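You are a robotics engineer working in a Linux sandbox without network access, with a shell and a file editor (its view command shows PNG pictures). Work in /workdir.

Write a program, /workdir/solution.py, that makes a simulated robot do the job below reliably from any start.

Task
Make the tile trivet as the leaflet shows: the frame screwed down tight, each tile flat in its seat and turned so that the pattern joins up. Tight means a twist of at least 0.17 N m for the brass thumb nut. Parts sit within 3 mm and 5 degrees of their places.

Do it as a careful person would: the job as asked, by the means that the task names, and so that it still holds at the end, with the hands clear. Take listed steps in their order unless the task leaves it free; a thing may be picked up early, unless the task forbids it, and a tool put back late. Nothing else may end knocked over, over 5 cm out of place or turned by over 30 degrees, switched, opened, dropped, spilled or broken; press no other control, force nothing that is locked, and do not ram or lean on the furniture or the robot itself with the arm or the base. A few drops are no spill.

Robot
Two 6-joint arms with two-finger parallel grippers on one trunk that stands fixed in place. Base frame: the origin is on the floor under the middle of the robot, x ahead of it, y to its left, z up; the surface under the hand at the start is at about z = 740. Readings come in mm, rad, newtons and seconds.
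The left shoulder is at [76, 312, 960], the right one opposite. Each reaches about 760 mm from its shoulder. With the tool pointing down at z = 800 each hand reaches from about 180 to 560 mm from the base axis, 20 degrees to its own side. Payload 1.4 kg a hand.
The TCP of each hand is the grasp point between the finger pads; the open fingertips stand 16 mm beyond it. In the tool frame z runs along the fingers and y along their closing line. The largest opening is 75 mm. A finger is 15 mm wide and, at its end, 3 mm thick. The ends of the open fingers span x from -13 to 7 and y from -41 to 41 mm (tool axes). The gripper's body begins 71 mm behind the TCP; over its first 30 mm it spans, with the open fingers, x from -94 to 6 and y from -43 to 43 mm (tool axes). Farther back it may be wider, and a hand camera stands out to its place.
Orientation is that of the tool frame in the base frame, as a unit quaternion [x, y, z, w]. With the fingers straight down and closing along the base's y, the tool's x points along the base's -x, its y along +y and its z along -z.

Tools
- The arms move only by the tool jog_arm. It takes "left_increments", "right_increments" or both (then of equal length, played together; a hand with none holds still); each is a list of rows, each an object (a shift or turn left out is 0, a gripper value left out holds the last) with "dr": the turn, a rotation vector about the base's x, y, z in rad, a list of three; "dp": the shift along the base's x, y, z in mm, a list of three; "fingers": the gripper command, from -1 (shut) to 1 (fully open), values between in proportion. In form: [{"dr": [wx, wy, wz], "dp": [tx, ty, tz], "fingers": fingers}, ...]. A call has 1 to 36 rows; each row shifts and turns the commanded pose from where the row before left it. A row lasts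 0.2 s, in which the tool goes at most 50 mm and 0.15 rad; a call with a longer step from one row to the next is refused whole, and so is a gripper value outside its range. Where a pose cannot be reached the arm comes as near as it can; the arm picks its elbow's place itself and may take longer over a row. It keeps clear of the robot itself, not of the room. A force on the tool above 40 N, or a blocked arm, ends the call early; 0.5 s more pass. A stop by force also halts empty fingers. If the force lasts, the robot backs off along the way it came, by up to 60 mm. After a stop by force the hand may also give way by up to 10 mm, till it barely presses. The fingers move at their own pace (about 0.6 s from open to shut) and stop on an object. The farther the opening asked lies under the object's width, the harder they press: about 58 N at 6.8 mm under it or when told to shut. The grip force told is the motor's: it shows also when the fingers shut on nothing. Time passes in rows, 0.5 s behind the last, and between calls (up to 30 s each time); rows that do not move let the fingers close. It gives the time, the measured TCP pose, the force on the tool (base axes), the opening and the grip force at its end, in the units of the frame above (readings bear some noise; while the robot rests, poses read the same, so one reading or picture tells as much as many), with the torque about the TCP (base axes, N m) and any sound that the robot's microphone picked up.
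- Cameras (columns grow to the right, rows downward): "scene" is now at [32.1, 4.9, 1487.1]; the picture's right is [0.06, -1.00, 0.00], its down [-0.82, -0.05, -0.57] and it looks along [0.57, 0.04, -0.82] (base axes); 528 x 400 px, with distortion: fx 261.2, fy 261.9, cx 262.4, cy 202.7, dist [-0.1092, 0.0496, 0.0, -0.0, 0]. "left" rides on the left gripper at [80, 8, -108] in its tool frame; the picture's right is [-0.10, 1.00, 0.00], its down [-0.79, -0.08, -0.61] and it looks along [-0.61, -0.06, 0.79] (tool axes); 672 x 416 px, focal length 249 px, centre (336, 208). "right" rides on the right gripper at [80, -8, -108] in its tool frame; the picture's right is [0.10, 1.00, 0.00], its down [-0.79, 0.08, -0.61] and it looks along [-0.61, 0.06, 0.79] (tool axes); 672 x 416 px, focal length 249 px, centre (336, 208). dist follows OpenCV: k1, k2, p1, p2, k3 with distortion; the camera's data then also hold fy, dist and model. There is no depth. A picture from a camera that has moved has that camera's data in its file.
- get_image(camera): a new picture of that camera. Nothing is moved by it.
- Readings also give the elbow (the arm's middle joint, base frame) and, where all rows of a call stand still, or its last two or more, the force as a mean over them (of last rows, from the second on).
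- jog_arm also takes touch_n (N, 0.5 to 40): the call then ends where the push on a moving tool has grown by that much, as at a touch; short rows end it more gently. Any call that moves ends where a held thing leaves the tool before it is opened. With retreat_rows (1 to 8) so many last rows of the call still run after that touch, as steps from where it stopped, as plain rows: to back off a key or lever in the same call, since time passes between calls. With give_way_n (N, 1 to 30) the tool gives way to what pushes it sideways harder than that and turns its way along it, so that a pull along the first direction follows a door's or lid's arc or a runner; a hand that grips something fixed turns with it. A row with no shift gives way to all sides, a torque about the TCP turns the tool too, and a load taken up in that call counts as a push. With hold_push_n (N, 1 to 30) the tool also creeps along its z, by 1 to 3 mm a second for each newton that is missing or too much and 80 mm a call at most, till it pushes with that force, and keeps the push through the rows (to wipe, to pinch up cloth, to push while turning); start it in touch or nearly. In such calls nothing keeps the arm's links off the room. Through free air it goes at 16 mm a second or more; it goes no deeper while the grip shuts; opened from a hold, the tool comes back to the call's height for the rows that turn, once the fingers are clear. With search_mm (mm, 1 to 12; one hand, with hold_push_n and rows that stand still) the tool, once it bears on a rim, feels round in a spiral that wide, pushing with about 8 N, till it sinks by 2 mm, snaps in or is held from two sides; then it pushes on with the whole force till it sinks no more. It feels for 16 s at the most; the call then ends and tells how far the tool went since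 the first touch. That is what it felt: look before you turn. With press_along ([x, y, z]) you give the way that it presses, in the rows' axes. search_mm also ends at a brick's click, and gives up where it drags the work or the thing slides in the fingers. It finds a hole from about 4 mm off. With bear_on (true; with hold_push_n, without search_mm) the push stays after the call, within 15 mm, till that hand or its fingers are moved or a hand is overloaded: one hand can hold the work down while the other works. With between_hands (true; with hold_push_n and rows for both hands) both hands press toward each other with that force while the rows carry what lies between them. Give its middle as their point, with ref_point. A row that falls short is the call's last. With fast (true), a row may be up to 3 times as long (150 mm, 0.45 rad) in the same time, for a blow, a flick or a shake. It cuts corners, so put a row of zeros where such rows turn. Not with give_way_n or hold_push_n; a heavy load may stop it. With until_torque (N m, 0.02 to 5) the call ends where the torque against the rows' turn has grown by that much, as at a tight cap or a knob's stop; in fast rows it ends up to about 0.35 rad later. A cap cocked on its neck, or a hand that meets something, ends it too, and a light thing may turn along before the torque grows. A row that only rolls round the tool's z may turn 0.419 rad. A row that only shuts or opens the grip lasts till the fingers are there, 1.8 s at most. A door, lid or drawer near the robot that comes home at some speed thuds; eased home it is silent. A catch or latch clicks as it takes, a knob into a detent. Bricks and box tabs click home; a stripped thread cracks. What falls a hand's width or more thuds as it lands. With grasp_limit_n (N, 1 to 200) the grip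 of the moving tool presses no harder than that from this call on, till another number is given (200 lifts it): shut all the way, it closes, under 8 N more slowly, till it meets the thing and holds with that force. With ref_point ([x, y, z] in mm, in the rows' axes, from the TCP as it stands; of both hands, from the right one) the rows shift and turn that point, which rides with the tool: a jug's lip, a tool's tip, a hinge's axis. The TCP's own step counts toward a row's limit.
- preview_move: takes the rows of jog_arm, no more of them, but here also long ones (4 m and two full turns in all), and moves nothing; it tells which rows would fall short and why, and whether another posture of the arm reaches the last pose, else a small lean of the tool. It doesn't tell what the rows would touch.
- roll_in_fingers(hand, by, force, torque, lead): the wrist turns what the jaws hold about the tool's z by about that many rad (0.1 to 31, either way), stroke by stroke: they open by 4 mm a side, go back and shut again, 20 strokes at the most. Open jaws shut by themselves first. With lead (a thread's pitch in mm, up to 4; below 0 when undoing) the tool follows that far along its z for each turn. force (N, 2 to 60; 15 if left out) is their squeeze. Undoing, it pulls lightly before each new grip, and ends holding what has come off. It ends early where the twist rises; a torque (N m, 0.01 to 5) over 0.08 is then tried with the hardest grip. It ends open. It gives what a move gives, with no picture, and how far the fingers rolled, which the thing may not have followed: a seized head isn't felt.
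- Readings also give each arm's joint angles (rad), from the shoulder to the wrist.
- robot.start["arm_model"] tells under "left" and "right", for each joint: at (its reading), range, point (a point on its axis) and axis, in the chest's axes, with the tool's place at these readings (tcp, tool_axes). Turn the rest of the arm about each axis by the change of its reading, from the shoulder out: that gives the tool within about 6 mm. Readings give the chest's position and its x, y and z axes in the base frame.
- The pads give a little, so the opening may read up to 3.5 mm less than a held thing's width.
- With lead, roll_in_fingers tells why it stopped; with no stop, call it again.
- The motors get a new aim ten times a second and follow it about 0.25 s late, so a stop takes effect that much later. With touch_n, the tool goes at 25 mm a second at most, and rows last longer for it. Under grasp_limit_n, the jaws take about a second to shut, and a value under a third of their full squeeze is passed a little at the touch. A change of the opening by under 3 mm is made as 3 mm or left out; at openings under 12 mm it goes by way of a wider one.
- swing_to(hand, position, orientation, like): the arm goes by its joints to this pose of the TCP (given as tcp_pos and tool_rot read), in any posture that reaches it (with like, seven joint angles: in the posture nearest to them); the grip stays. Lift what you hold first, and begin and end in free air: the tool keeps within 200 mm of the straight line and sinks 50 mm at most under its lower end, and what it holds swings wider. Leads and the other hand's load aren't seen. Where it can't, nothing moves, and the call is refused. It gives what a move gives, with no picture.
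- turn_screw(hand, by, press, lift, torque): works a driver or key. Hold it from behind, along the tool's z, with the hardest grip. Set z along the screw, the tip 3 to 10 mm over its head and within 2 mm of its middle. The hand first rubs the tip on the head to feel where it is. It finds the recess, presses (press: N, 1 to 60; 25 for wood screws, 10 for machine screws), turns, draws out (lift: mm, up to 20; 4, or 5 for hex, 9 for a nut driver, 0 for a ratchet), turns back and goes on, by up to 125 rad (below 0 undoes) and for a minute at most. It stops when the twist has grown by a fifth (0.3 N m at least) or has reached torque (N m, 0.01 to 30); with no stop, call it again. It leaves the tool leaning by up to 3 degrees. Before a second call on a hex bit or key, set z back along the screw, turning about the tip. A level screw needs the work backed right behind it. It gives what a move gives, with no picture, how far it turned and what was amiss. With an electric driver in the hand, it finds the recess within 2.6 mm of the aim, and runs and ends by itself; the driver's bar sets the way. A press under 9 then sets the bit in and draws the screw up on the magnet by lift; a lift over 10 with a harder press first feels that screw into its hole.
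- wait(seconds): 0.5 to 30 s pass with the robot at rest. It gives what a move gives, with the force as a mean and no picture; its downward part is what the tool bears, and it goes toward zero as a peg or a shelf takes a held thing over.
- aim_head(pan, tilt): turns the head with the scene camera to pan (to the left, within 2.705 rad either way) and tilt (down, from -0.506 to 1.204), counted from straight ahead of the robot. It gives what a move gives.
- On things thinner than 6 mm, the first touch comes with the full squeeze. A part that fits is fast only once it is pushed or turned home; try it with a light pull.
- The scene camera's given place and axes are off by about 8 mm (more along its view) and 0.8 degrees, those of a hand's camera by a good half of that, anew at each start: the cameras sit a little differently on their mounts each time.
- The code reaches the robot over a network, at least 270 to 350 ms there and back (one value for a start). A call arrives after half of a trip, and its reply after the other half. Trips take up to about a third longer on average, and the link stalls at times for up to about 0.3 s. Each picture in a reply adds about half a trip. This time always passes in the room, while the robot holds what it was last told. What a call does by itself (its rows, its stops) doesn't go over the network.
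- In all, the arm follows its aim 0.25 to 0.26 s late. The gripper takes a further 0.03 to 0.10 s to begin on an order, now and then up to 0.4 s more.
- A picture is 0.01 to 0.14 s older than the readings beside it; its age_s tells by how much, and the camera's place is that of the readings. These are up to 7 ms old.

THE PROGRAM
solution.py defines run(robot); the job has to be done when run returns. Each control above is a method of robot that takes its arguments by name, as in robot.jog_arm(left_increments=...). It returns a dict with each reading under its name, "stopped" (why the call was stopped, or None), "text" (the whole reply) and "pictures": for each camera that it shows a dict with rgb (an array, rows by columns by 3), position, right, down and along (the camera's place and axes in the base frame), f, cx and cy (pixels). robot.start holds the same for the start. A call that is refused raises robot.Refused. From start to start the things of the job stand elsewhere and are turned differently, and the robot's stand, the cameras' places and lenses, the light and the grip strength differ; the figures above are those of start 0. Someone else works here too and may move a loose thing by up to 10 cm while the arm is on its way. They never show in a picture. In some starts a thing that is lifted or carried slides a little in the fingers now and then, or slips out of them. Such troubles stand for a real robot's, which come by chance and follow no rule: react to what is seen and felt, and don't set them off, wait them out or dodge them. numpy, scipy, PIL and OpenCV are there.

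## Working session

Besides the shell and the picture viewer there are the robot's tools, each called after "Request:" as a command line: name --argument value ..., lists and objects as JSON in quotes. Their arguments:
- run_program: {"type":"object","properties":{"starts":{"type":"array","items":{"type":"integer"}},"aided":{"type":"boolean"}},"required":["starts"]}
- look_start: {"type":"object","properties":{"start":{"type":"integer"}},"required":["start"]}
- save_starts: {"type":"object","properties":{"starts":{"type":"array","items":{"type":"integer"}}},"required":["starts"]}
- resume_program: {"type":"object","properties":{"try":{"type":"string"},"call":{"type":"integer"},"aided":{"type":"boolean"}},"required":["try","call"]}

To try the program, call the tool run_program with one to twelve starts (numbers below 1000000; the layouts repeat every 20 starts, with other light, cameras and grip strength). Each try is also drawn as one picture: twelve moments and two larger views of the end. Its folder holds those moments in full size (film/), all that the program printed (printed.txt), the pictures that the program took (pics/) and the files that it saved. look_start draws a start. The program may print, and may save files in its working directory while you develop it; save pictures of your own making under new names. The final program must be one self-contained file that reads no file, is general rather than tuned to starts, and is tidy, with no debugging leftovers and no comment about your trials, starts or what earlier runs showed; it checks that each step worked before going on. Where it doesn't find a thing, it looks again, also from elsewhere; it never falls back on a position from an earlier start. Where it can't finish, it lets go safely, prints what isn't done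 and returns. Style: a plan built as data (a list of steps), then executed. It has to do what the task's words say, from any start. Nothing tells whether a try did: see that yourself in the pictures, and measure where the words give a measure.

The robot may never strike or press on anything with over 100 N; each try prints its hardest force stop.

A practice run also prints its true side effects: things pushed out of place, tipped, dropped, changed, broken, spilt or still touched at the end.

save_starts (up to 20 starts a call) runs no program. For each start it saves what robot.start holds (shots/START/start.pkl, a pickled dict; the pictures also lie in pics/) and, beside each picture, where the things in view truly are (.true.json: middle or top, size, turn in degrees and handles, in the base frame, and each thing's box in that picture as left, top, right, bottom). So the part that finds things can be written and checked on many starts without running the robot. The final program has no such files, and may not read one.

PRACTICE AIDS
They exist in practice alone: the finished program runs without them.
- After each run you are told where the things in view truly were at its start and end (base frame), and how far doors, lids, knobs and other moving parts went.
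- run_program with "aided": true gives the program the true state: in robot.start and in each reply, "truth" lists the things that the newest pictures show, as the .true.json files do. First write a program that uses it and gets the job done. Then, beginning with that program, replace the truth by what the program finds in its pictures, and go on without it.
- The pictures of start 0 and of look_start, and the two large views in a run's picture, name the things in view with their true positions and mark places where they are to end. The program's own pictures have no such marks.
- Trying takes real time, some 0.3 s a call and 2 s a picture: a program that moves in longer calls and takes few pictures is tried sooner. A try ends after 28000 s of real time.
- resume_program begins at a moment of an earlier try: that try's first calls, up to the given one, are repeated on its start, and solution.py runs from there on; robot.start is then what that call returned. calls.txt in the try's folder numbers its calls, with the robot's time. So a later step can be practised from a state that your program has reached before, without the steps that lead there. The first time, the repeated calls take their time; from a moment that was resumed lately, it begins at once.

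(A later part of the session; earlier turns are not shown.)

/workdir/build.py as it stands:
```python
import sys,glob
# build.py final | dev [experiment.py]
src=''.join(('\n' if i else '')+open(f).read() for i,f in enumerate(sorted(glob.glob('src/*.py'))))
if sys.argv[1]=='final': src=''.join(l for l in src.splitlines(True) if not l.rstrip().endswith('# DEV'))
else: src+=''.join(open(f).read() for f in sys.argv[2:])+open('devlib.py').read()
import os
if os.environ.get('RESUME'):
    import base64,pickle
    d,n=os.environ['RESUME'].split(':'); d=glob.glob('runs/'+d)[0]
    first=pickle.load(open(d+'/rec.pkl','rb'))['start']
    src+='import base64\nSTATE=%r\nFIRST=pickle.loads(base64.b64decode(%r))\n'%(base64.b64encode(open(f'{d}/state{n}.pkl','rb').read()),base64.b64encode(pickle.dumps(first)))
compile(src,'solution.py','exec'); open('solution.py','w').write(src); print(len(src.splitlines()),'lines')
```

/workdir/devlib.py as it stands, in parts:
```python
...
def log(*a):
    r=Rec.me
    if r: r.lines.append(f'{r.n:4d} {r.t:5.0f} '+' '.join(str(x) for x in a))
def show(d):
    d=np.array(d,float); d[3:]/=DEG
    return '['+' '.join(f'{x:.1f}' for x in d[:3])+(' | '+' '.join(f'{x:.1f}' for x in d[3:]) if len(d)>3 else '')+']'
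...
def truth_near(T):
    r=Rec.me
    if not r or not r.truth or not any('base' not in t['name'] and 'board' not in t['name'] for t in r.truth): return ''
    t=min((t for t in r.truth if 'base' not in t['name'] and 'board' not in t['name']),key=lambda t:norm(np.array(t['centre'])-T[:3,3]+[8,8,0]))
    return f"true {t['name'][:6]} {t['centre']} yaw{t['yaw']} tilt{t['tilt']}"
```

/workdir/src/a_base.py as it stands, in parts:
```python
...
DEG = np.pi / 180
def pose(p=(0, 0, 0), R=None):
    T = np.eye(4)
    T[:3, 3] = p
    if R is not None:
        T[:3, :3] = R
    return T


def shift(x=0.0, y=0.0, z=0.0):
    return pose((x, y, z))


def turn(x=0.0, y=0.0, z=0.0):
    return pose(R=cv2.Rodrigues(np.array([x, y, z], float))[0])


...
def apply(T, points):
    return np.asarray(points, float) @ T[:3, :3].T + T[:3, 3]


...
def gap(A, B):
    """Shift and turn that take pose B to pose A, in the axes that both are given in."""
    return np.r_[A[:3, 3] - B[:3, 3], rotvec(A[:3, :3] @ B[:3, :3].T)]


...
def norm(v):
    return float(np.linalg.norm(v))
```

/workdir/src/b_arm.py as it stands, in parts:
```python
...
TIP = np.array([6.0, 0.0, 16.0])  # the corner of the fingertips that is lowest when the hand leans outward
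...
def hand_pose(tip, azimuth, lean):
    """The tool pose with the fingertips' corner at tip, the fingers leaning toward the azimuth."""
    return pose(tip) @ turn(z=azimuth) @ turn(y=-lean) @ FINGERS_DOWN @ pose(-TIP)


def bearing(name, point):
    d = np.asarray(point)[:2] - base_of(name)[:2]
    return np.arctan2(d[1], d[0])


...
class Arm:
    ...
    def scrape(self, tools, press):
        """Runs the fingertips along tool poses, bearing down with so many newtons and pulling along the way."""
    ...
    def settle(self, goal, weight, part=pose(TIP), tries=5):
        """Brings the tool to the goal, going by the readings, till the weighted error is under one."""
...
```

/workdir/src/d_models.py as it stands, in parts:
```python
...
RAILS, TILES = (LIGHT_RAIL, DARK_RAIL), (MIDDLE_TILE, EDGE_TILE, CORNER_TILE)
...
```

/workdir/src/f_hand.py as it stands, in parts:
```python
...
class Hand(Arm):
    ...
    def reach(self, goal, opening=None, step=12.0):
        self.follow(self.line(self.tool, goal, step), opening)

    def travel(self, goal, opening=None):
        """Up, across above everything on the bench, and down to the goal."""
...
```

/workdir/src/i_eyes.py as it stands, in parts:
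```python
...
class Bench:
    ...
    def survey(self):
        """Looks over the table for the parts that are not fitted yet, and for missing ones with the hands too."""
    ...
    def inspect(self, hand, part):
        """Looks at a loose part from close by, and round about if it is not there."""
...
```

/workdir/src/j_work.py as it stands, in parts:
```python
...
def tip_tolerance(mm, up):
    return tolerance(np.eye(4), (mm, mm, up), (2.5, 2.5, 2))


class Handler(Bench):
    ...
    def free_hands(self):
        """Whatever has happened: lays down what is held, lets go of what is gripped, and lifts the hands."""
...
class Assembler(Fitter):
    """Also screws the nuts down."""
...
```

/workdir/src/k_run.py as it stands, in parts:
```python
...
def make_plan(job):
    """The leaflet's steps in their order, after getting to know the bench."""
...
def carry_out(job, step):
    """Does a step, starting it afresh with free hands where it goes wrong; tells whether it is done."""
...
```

View /workdir/v/o.png

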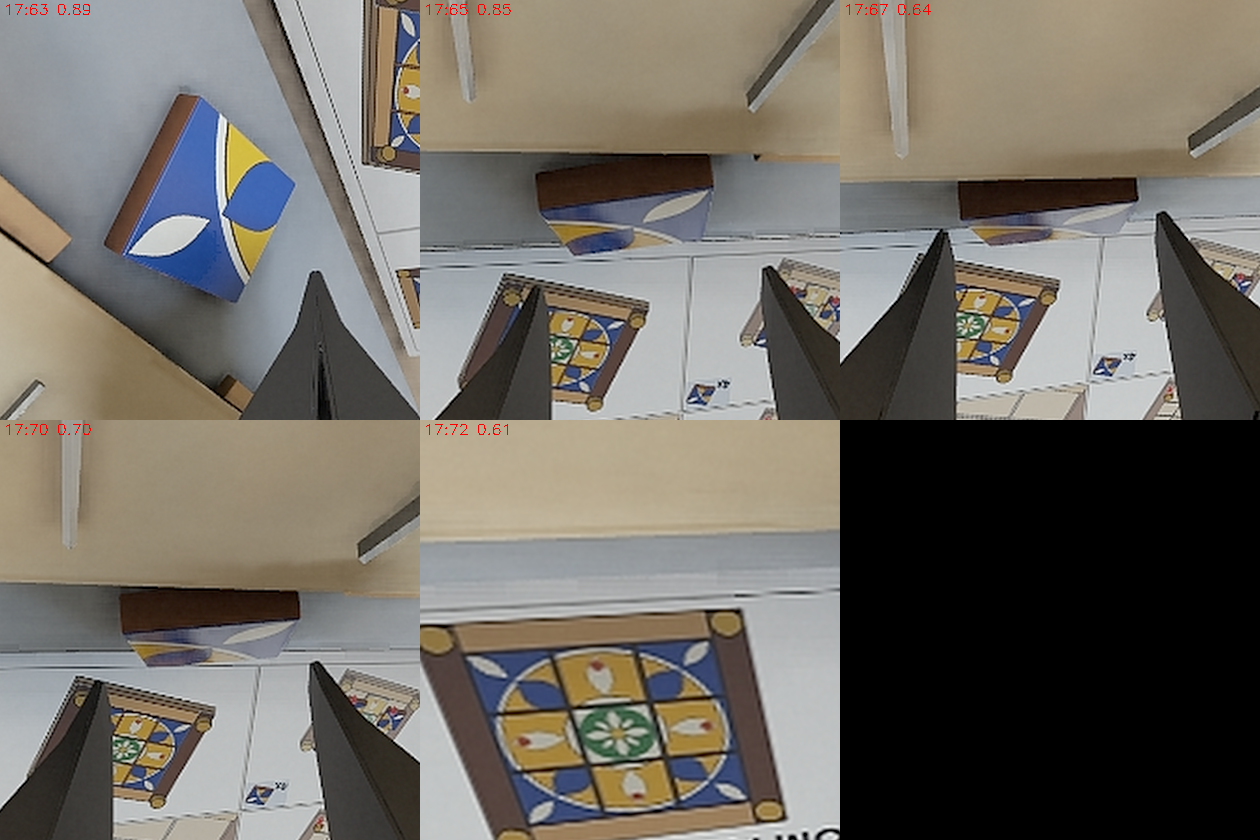

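```bash
cd /workdir && grep "found corner\|calibration" runs/028_start7/log.txt | head -8; grep "calibration" runs/02[5678]_start*/log.txt | cut -c1-150 | head -50
```

```text
  22    37 calibration [ -7.   15.  -34.4 -31.1 -15.4  11.6  16.5 -13.8  -7.4   4.3   1.6] [-0.1 -0.0 -0.0 | -0.0 0.0 0.0]
  38    74 calibration [-17.   11.2   2.1 -27.9  -5.1  73.   -1.4 -15.3  -9.2  -1.8   0.6] [0.1 0.3 0.0 | 0.1 -0.0 0.1]
  40    80   found corner tile 0.61 [452.8 217.4 754. ] -75 
  40    80   found corner tile 0.61 [478.8 357.  754. ] -90 
  40    80   found corner tile 0.59 [720.1 271.2 754. ] -120 
  40    80   found corner tile 0.58 [710.1  27.9 754. ] -75 
  45    99   found corner tile 0.61 [452.8 217.4 754. ] -75 
  45    99   found corner tile 0.61 [478.8 357.  754. ] -90 
runs/025_start0/log.txt:  22    40 calibration [ -2.5   8.2  22.1 -16.5  35.6  -4.7  -9.7 -12.7   6.8   8.2   1.5] [0.3 -0.1 0.1 | -0.0 -0.1 -0.0]
runs/025_start0/log.txt:  38    73 calibration [ 12.5  15.5   1.2  39.3 -39.4   4.2  -3.7  -4.6  18.1  11.3   1.1] [0.1 -0.2 0.1 | -0.1 -0.1 0.0]
runs/025_start1/log.txt:  22    39 calibration [-15.6   6.   -0.5  -4.3  10.2   9.6   8.7  -1.2  -1.8  -1.5   2.6] [0.1 0.1 0.1 | 0.0 -0.0 0.0]
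runs/025_start1/log.txt:  38    75 calibration [-24.7   5.9   8.3 -32.4   4.4  50.8   0.  -19.  -21.8  -3.2   0.6] [0.1 0.2 0.0 | 0.0 -0.0 0.1]
runs/025_start11/log.txt:  22    38 calibration [14.8 13.8  1.2 29.4 -6.9 63.8  4.3 -7.3  1.4 13.1  1.5] [0.0 0.2 0.0 | 0.0 -0.0 0.1]
runs/025_start11/log.txt:  38    74 calibration [ 23.8  18.9   2.2  49.5 -57.5  97.5  -3.  -10.8   9.5  10.4   1.9] [0.3 0.2 0.1 | 0.0 -0.1 0.1]
runs/025_start14/log.txt:  22    40 calibration [  1.4   4.7  -4.1 -29.   16.8 -18.9   7.9  -2.5 -17.    9.7   2.2] [0.0 -0.2 0.0 | -0.1 -0.0 0.0]
runs/025_start14/log.txt:  38    76 calibration [  2.6  12.6 -13.5 -60.4  11.4 -44.7  -0.1 -17.9 -30.4   4.3  -0.4] [-0.1 -0.0 -0.1 | -0.0 0.0 0.0]
runs/025_start17/log.txt:  22    39 calibration [ 14.6  10.9  11.5  47.1 -41.1   0.7  -2.3  -7.    4.8  -5.6   0.5] [-0.1 0.2 -0.0 | 0.1 0.0 0.0]
runs/025_start17/log.txt:  38    73 calibration [  4.3   2.5 -13.1   8.9 -35.1 -29.5  19.   -6.7 -11.1  -7.3   2.2] [0.0 0.3 -0.0 | 0.1 0.0 0.0]
runs/025_start19/log.txt:  22    41 calibration [  4.4   9.8  16.2  28.1   5.3 -64.7   0.9  -9.5  -4.1  12.    2.1] [0.3 0.3 0.2 | 0.1 -0.1 -0.0]
runs/025_start19/log.txt:  38    74 calibration [ -8.1   6.9  -0.    7.    3.1 -26.    4.5  -6.1 -13.6   9.7   0.5] [-0.1 -0.1 -0.0 | -0.0 0.0 -0.0]
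runs/025_start4/log.txt:  22    40 calibration [ -8.2  13.3 -27.3 -24.   44.6 -62.4  14.1 -12.7 -22.7  -3.3   2.4] [-0.1 -0.4 -0.1 | -0.1 0.0 -0.1]
runs/025_start4/log.txt:  38    77 calibration [  7.4   6.8   9.8  12.1 -23.   44.6  -3.4  -9.6  -6.7  -7.7   0.4] [-0.1 -0.0 -0.1 | -0.0 0.1 0.1]
runs/025_start5/log.txt:  22    37 calibration [  5.9   5.7   1.7  23.5 -23.5   7.6  10.8  -1.5  13.4   7.9   2.6] [0.1 -0.1 0.1 | -0.1 -0.1 0.0]
runs/025_start5/log.txt:  38    72 calibration [  9.   10.2  14.2   9.4 -13.9  30.   -5.6 -12.6  11.   -0.9   1.1] [-0.2 -0.2 -0.1 | -0.1 0.1 0.0]
runs/026_start1/log.txt:  22    39 calibration [-16.3   5.8   3.4  -5.4  11.    9.3   3.3   1.   -1.   -1.4   1.8] [0.1 0.0 0.1 | 0.0 -0.1 0.0]
runs/026_start1/log.txt:  38    75 calibration [-22.8   3.7   6.8 -34.    3.3  52.8   1.2 -14.4 -21.   -3.9   0.7] [0.1 0.2 0.0 | 0.1 -0.0 0.1]
runs/026_start5/log.txt:  22    37 calibration [  5.8   1.8   8.6  17.2 -21.7   7.5   8.3   3.   13.7   7.3   2.7] [0.1 0.2 0.1 | 0.0 -0.0 0.1]
runs/026_start5/log.txt:  38    73 calibration [  8.2   7.7  11.7  10.4 -14.4  30.9  -3.6  -9.4  11.1  -0.6   1. ] [-0.2 -0.2 -0.1 | -0.1 0.1 0.0]
runs/026_start7/log.txt:  22    37 calibration [ -6.2  16.4 -38.9 -28.9 -15.6  11.9  19.1 -15.6  -8.1   4.3   1.7] [-0.1 -0.0 -0.1 | -0.0 0.1 0.0]
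runs/026_start7/log.txt:  38    74 calibration [-16.9  10.2   0.1 -29.3  -5.3  71.3   1.  -13.5  -9.6  -1.8   1. ] [0.1 0.3 0.0 | 0.1 -0.0 0.1]
runs/026_start9/log.txt:  22    38 calibration [ 3.1  3.9  0.4 -6.3  3.3 64.1  8.3  0.8  6.1 -4.8  2.6] [0.0 -0.0 0.0 | -0.0 -0.0 0.1]
runs/026_start9/log.txt:  38    73 calibration [  9.3  14.3   6.5  25.6 -23.2  37.7  -3.6 -13.1  14.   -6.3   0.9] [0.1 -0.3 0.1 | -0.2 -0.0 0.0]
runs/027_start7/log.txt:  22    37 calibration [ -7.4  14.1 -33.  -31.9 -15.1  11.7  15.6 -13.2  -7.3   4.3   1.2] [-0.1 -0.1 -0.1 | -0.1 0.1 0.0]
runs/027_start9/log.txt:  22    39 calibration [-1.7  1.8 -8.1 -4.1  4.8 59.4 20.9  0.1  7.  -2.3  4.3] [0.1 -0.0 0.1 | -0.1 -0.1 0.1]
runs/028_start1/log.txt:  22    39 calibration [-15.1   7.2   4.3  -5.3  10.6   9.5   0.5   0.2  -1.3  -2.1   1.7] [0.1 0.1 0.1 | 0.0 -0.1 0.0]
runs/028_start1/log.txt:  38    76 calibration [-25.2   4.4   3.4 -32.8   4.6  50.4   0.7 -12.3 -21.7  -3.1   0.5] [0.1 0.2 0.1 | 0.1 -0.0 0.1]
runs/028_start14/log.txt:  22    40 calibration [  1.7   3.8  -1.3 -28.6  16.4 -16.9   3.3  -0.9 -16.6   9.    1.1] [0.0 -0.0 0.0 | -0.0 -0.0 0.0]
runs/028_start14/log.txt:  38    77 calibration [  3.8   8.2 -34.2 -47.3   6.8 -40.8  15.5 -14.6 -31.8   4.   -1.4] [0.0 -0.6 0.1 | -0.2 -0.0 -0.1]
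runs/028_start15/log.txt:  22    41 calibration [ -8.1  22.5 -17.4  63.4  42.7  13.3   5.1 -17.4  -6.7  -5.9  -1.9] [-0.3 0.4 -0.2 | 0.2 0.1 0.1]
runs/028_start15/log.txt:  38    74 calibration [-15.6   9.7 -20.4 -27.4  27.3 -43.2  13.2 -10.3 -27.5  -6.6   1.1] [0.3 -0.1 0.2 | -0.0 -0.1 -0.0]
runs/028_start17/log.txt:  22    39 calibration [ 14.2  13.1  13.3  46.6 -41.    0.9  -3.8 -10.1   4.5  -5.3   0.6] [-0.1 0.2 -0.1 | 0.1 0.1 0.0]
runs/028_start17/log.txt:  38    73 calibration [  6.    1.6  -3.    1.8 -37.9 -26.8  10.4  -3.3 -10.1  -7.2   2. ] [-0.1 -0.2 -0.0 | -0.1 0.0 -0.0]
runs/028_start5/log.txt:  22    37 calibration [  7.4   6.1  -1.4  23.9 -23.6   8.2  16.5  -3.3  12.4   7.4   3.7] [0.1 -0.1 0.1 | -0.1 -0.1 0.0]
runs/028_start5/log.txt:  38    73 calibration [  7.4   8.8  12.2  10.2 -13.8  29.6  -3.9 -11.   10.7  -0.2   1.1] [-0.2 -0.2 -0.1 | -0.1 0.1 0.0]
runs/028_start7/log.txt:  22    37 calibration [ -7.   15.  -34.4 -31.1 -15.4  11.6  16.5 -13.8  -7.4   4.3   1.6] [-0.1 -0.0 -0.0 | -0.0 0.0 0.0]
runs/028_start7/log.txt:  38    74 calibration [-17.   11.2   2.1 -27.9  -5.1  73.   -1.4 -15.3  -9.2  -1.8   0.6] [0.1 0.3 0.0 | 0.1 -0.0 0.1]
runs/028_start9/log.txt:  22    39 calibration [ 3.1  2.9 -1.8 -4.1  3.4 64.4 12.  -0.8  6.1 -4.7  2.5] [0.1 -0.1 0.1 | -0.1 -0.1 0.1]
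runs/028_start9/log.txt:  38    74 calibration [  8.6  17.    4.5  25.7 -23.4  37.9  -3.  -15.3  13.3  -6.2   1.3] [0.0 -0.3 0.0 | -0.2 -0.0 0.0]
```

```bash
cd /workdir && export OMP_NUM_THREADS=1 OPENBLAS_NUM_THREADS=1 && cat > e5.py <<'E'

def experiment(robot):
    job=Assembler(robot)
    for step in make_plan(job)[:3]: carry_out(job,step)
    job.survey()
    h=job.hands[0]
    part=min((p for p in job.parts if p.kind in TILES),key=lambda p:norm(p.T[:2,3]-[690,290]))
    k=0
    for roll,lean in [(0,52),(0,46),(0,30),(0.3,52),(0.6,52),(1,40)]:
      for press in (2.5,6):
        try:
            def pp():
                point=apply(part.T,(0,0,6)); b=bearing('left',point)
                tool=hand_pose(point-[8*np.cos(b),8*np.sin(b),0],b,lean*DEG)
                return tool@pose(TIP)@turn(z=roll*np.pi/2)@shift(0,0,0)@pose(-TIP)
            if lean==30 and part.T[0,3]>650: continue
            h.travel(shift(z=30)@pp(),0); job.inspect(h,part); tool=pp(); before=part.T
            way=np.array([-15.,0,0]) if k%2==0 else np.array([0,18.*(-1)**(k//2),0]); k+=1
            if press>5: way=np.array([-15.,0,0]) if k%4==0 else way
            log('TRY',roll,lean,press,way,truth_near(part.T))
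            h.reach(shift(z=10)@tool,step=7); h.settle(shift(z=10)@tool,tip_tolerance(4,2),tries=3)
            tools=[shift(*d[:2])@tool for d in np.linspace(0*way,way,5)]
            h.reach(shift(z=-1)@tool,step=5); q0=h.tool@pose(TIP)
            h.scrape(tools,press)
            log('  finger went',show(gap(h.tool@pose(TIP),q0)))
            h.reach(shift(z=28)@tools[-1],step=7)
            job.inspect(h,part)
            log('  tile went',show(gap(part.T,before)),truth_near(part.T))
        except Trouble as t: log('TROUBLE',t); job.free_hands()
E
python3 build.py dev e5.py
```

```text
2342 lines
```

Request:
run_program --starts '[0,2]' --aided true

```text
start 0: the program ran to its end; ended at 213 s after 99 calls; force stops 0; side effects: none; picture: runs/029_start0/film.png
truly, at the start (base frame, mm): light frame rail middle [533.0, -143.0, 760.0], turned 0.0 degrees; light frame rail middle [533.0, -255.0, 760.0], turned 0.0 degrees; dark frame rail middle [533.0, -199.0, 760.0], turned 0.0 degrees; dark frame rail middle [533.0, -311.0, 760.0], turned 0.0 degrees; middle tile middle [466.0, 195.0, 754.0], turned 91.0 degrees; edge tile middle [364.0, 341.0, 746.0], turned -4.0 degrees; edge tile middle [505.0, 303.0, 754.0], turned -94.0 degrees; edge tile middle [530.0, 208.0, 754.0], turned -178.0 degrees; edge tile middle [631.0, 179.0, 754.0], turned -75.0 degrees; corner tile middle [528.0, 480.0, 752.0], turned -139.0 degrees; corner tile middle [490.0, 392.0, 754.0], turned -80.0 degrees; corner tile middle [691.0, 287.0, 754.0], turned 180.0 degrees; corner tile middle [574.0, 368.0, 754.0], turned -9.0 degrees; brass thumb nut middle [441.0, -407.0, 756.0], turned -55.0 degrees; brass thumb nut middle [512.0, -416.0, 756.0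], turned 60.0 degrees; brass thumb nut middle [590.0, -398.0, 756.0], turned 38.0 degrees
truly, at the end (base frame, mm): light frame rail middle [533.0, -143.0, 760.0], turned 0.0 degrees; light frame rail middle [533.0, -255.0, 760.0], turned 0.0 degrees; dark frame rail middle [533.0, -199.0, 760.0], turned 0.0 degrees; dark frame rail middle [533.0, -311.0, 760.0], turned 0.0 degrees; middle tile middle [466.0, 195.0, 754.0], turned 91.0 degrees; edge tile middle [364.0, 341.0, 746.0], turned -4.0 degrees; edge tile middle [505.0, 303.0, 754.0], turned -94.0 degrees; edge tile middle [530.0, 208.0, 754.0], turned -178.0 degrees; edge tile middle [631.0, 179.0, 754.0], turned -75.0 degrees; corner tile middle [490.0, 392.0, 754.0], turned -80.0 degrees; corner tile middle [650.0, 301.0, 754.0], turned -177.0 degrees; corner tile middle [574.0, 368.0, 754.0], turned -9.0 degrees; brass thumb nut middle [441.0, -407.0, 756.0], turned -55.0 degrees; brass thumb nut middle [512.0, -416.0, 756.0], turned 60.0 degrees; brass thumb nut middle [590.0, -398.0, 756.0], turned 38.0 degrees; brass thumb nut middle [678.0, -418.0, 756.0], turned 6.0 degrees
calls 99 time 212.8 cpu 17

start 2: the program ran to its end; ended at 212 s after 100 calls; force stops 0; side effects: none; picture: runs/029_start2/film.png
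truly, at the start (base frame, mm): light frame rail middle [533.0, -143.0, 760.0], turned 0.0 degrees; light frame rail middle [533.0, -255.0, 760.0], turned 0.0 degrees; dark frame rail middle [533.0, -199.0, 760.0], turned 0.0 degrees; dark frame rail middle [533.0, -311.0, 760.0], turned 0.0 degrees; middle tile middle [448.0, 208.0, 754.0], turned -86.0 degrees; edge tile middle [494.0, 425.0, 754.0], turned 169.0 degrees; edge tile middle [476.0, 351.0, 754.0], turned 13.0 degrees; edge tile middle [530.0, 208.0, 754.0], turned -178.0 degrees; edge tile middle [612.0, 294.0, 754.0], turned -88.0 degrees; corner tile middle [365.0, 322.0, 746.0], turned -2.0 degrees; corner tile middle [408.0, 470.0, 753.0], turned -14.0 degrees; corner tile middle [690.0, 299.0, 754.0], turned 110.0 degrees; corner tile middle [624.0, 423.0, 754.0], turned -42.0 degrees; brass thumb nut middle [349.0, -371.0, 748.0], turned -11.0 degrees; brass thumb nut middle [399.0, -279.0, 748.0], turned 24.0 degrees; brass thumb nut middle [597.0, -380.0, 756.0], turned 22.0 degrees
truly, at the end (base frame, mm): light frame rail middle [533.0, -143.0, 760.0], turned 0.0 degrees; light frame rail middle [533.0, -255.0, 760.0], turned 0.0 degrees; dark frame rail middle [533.0, -199.0, 760.0], turned 0.0 degrees; dark frame rail middle [533.0, -311.0, 760.0], turned 0.0 degrees; middle tile middle [448.0, 208.0, 754.0], turned -86.0 degrees; edge tile middle [494.0, 425.0, 754.0], turned 169.0 degrees; edge tile middle [476.0, 351.0, 754.0], turned 13.0 degrees; edge tile middle [530.0, 208.0, 754.0], turned -178.0 degrees; edge tile middle [611.0, 294.0, 754.0], turned -87.0 degrees; corner tile middle [365.0, 322.0, 746.0], turned -2.0 degrees; corner tile middle [666.0, 311.0, 754.0],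 turned 110.0 degrees; corner tile middle [624.0, 423.0, 754.0], turned -42.0 degrees; brass thumb nut middle [349.0, -371.0, 748.0], turned -11.0 degrees; brass thumb nut middle [399.0, -279.0, 748.0], turned 24.0 degrees; brass thumb nut middle [597.0, -380.0, 756.0], turned 22.0 degrees; brass thumb nut middle [677.0, -471.0, 748.0], turned -50.0 degrees
calls 100 time 211.6 cpu 16
```

```bash
cd /workdir; for s in 0 2; do echo == $s; grep "TRY\|went\|TROUB" runs/029_start$s/log.txt | cut -c12-200 | head -52; done
```

```text
== 0
TRY 0 52 2.5 [-15.   0.   0.] true corner [691.0, 287.0, 754.0] yaw180.0 tilt0
  finger went [-15.3 -0.4 -0.1 | 0.0 0.7 -0.1]
  tile went [0.1 0.7 0.0 | -0.0 0.1 -0.1] true corner [691.0, 287.0, 754.0] yaw180.0 tilt0
TRY 0 52 6 [ 0. 18.  0.] true corner [691.0, 287.0, 754.0] yaw180.0 tilt0
  finger went [-11.0 27.5 -11.9 | 1.0 2.8 1.2]
  tile went [-0.6 -2.7 -0.1 | -0.6 -0.2 -0.1] true corner [691.0, 286.0, 754.0] yaw-179.0 tilt0
TRY 0 46 2.5 [-15.   0.   0.] true corner [691.0, 286.0, 754.0] yaw-179.0 tilt0
  finger went [-15.3 0.6 -0.1 | -0.1 0.4 0.1]
  tile went [-9.5 1.2 -0.4 | 0.1 0.1 0.2] true corner [682.0, 286.0, 754.0] yaw-179.0 tilt0
TRY 0 46 6 [-15.   0.   0.] true corner [682.0, 286.0, 754.0] yaw-179.0 tilt0
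  finger went [-18.2 1.5 -0.2 | 0.0 0.9 0.1]
  tile went [-13.6 1.1 -0.2 | 0.1 0.1 0.2] true corner [669.0, 287.0, 754.0] yaw-179.0 tilt0
TRY 0.3 52 2.5 [-15.   0.   0.] true corner [669.0, 287.0, 754.0] yaw-179.0 tilt0
  finger went [-15.7 -0.9 -0.4 | -0.0 0.2 -0.3]
  tile went [-0.2 -0.2 -0.2 | -0.3 -0.1 -0.1] true corner [669.0, 287.0, 754.0] yaw-179.0 tilt0
TRY 0.3 52 6 [ 0. 18.  0.] true corner [669.0, 287.0, 754.0] yaw-179.0 tilt0
  finger went [-11.4 27.7 -11.8 | 1.2 2.6 1.3]
  tile went [-0.2 -4.2 0.0 | -0.2 -0.0 1.5] true corner [669.0, 283.0, 754.0] yaw-177.0 tilt0
TRY 0.6 52 2.5 [-15.   0.   0.] true corner [669.0, 283.0, 754.0] yaw-177.0 tilt0
  finger went [-15.7 1.1 -0.5 | 0.3 0.1 -0.2]
  tile went [-2.6 0.0 -0.2 | -0.0 -0.0 -0.1] true corner [667.0, 284.0, 754.0] yaw-177.0 tilt0
TRY 0.6 52 6 [-15.   0.   0.] true corner [667.0, 284.0, 754.0] yaw-177.0 tilt0
  finger went [-28.5 2.7 -10.4 | 0.2 2.9 0.4]
  tile went [-1.0 -0.0 -0.2 | -0.1 -0.0 -0.1] true corner [666.0, 284.0, 754.0] yaw-177.0 tilt0
TRY 1 40 2.5 [-15.   0.   0.] true corner [666.0, 284.0, 754.0] yaw-177.0 tilt0
  finger went [-15.3 1.4 -0.4 | 0.1 0.1 -0.0]
  tile went [-14.9 1.6 0.4 | 0.2 0.2 -0.1] true corner [652.0, 285.0, 754.0] yaw-178.0 tilt0
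TRY 1 40 6 [ 0. 18.  0.] true corner [652.0, 285.0, 754.0] yaw-178.0 tilt0
  finger went [-1.9 18.0 -0.4 | 0.1 0.2 0.4]
  tile went [-2.6 18.1 1.2 | 0.4 0.6 0.6] true corner [650.0, 301.0, 754.0] yaw-177.0 tilt0
== 2
TRY 0 52 2.5 [-15.   0.   0.] true corner [690.0, 299.0, 754.0] yaw110.0 tilt0
  finger went [-19.1 -0.1 -0.5 | -0.1 0.7 -0.2]
  tile went [-0.2 1.7 -0.1 | -0.0 -0.1 0.1] true corner [690.0, 299.0, 754.0] yaw110.0 tilt0
TRY 0 52 6 [ 0. 18.  0.] true corner [690.0, 299.0, 754.0] yaw110.0 tilt0
  finger went [-7.5 26.6 -10.1 | 0.8 2.0 0.7]
  tile went [0.6 -3.3 0.3 | 0.2 -0.3 -0.4] true corner [690.0, 299.0, 754.0] yaw110.0 tilt0
TRY 0 46 2.5 [-15.   0.   0.] true corner [690.0, 299.0, 754.0] yaw110.0 tilt0
  finger went [-14.7 0.2 -0.1 | 0.3 0.1 0.2]
  tile went [-3.4 0.8 0.1 | 0.0 -0.1 -0.0] true corner [686.0, 299.0, 754.0] yaw110.0 tilt0
TRY 0 46 6 [-15.   0.   0.] true corner [686.0, 299.0, 754.0] yaw110.0 tilt0
  finger went [-19.2 -2.0 -0.5 | -0.0 0.5 -0.1]
  tile went [-12.6 -0.4 0.2 | -0.1 -0.0 0.2] true corner [674.0, 299.0, 754.0] yaw110.0 tilt0
TRY 0.3 52 2.5 [-15.   0.   0.] true corner [674.0, 299.0, 754.0] yaw110.0 tilt0
  finger went [-16.6 0.1 0.2 | -0.0 0.6 -0.0]
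  tile went [0.6 -0.6 0.0 | -0.1 -0.2 0.1] true corner [674.0, 299.0, 754.0] yaw110.0 tilt0
TRY 0.3 52 6 [ 0. 18.  0.] true corner [674.0, 299.0, 754.0] yaw110.0 tilt0
  finger went [-12.4 28.4 -11.1 | 0.9 2.8 0.9]
  tile went [0.7 -1.8 -0.1 | -0.1 -0.1 -0.2] true corner [674.0, 297.0, 754.0] yaw110.0 tilt0
TRY 0.6 52 2.5 [-15.   0.   0.] true corner [674.0, 297.0, 754.0] yaw110.0 tilt0
  finger went [-16.2 0.8 -0.3 | 0.4 0.5 0.2]
  tile went [-0.9 0.6 -0.1 | -0.1 -0.1 -0.1] true corner [673.0, 297.0, 754.0] yaw110.0 tilt0
TRY 0.6 52 6 [-15.   0.   0.] true corner [673.0, 297.0, 754.0] yaw110.0 tilt0
  finger went [-24.8 1.7 -4.7 | 0.0 2.1 0.3]
  tile went [0.2 -1.5 -0.2 | -0.0 0.1 -0.2] true corner [674.0, 297.0, 754.0] yaw110.0 tilt0
TRY 1 40 2.5 [-15.   0.   0.] true corner [674.0, 297.0, 754.0] yaw110.0 tilt0
  finger went [-13.5 0.8 0.2 | -0.1 -0.3 0.1]
  tile went [-7.9 0.9 0.6 | 0.4 0.3 -0.7] true corner [666.0, 298.0, 754.0] yaw110.0 tilt0
TRY 1 40 6 [ 0. 18.  0.] true corner [666.0, 298.0, 754.0] yaw110.0 tilt0
  finger went [-1.0 15.2 -0.3 | -0.1 -0.1 0.0]
  tile went [0.0 15.0 0.2 | -0.3 -0.3 0.7] true corner [666.0, 311.0, 754.0] yaw110.0 tilt0
```

```bash
cd /workdir && ls && wc -l src/*.py
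```

```text
build.py
bun.pkl
bun.py
bun2.py
bun3.py
bunlib.py
cal1.pkl
calF.pkl
calib.py
cmp.py
devlib.py
e1.py
e2.py
e3.py
e4.py
e5.py
ed.py
ex1.py
ex2.py
ex3.py
ex4.py
ex5.py
exlib.py
hdr.py
id.py
ins.py
kfit.py
kin.py
kin0.py
lag.py
mm.py
mock
mock.py
models0.py
mont.py
mv.py
nutcal.py
nutd.pkl
o1.txt
o2.txt
off.py
ov.py
pics
runs
shots
solution.py
src
src_bak5
src_bak6
start0
t.py
t2.py
t3.py
t4.py
t5.py
t6.py
t7.py
t8.py
t9.py
tr.py
v
walls.py
zoom.py
zz.py
    88 src/a_base.py
   281 src/b_arm.py
   375 src/c_render.py
   123 src/d_models.py
    66 src/e_spot.py
   123 src/f_hand.py
   225 src/g_route.py
    33 src/h_plan.py
   316 src/i_eyes.py
   553 src/j_work.py
    50 src/k_run.py
  2233 total
```

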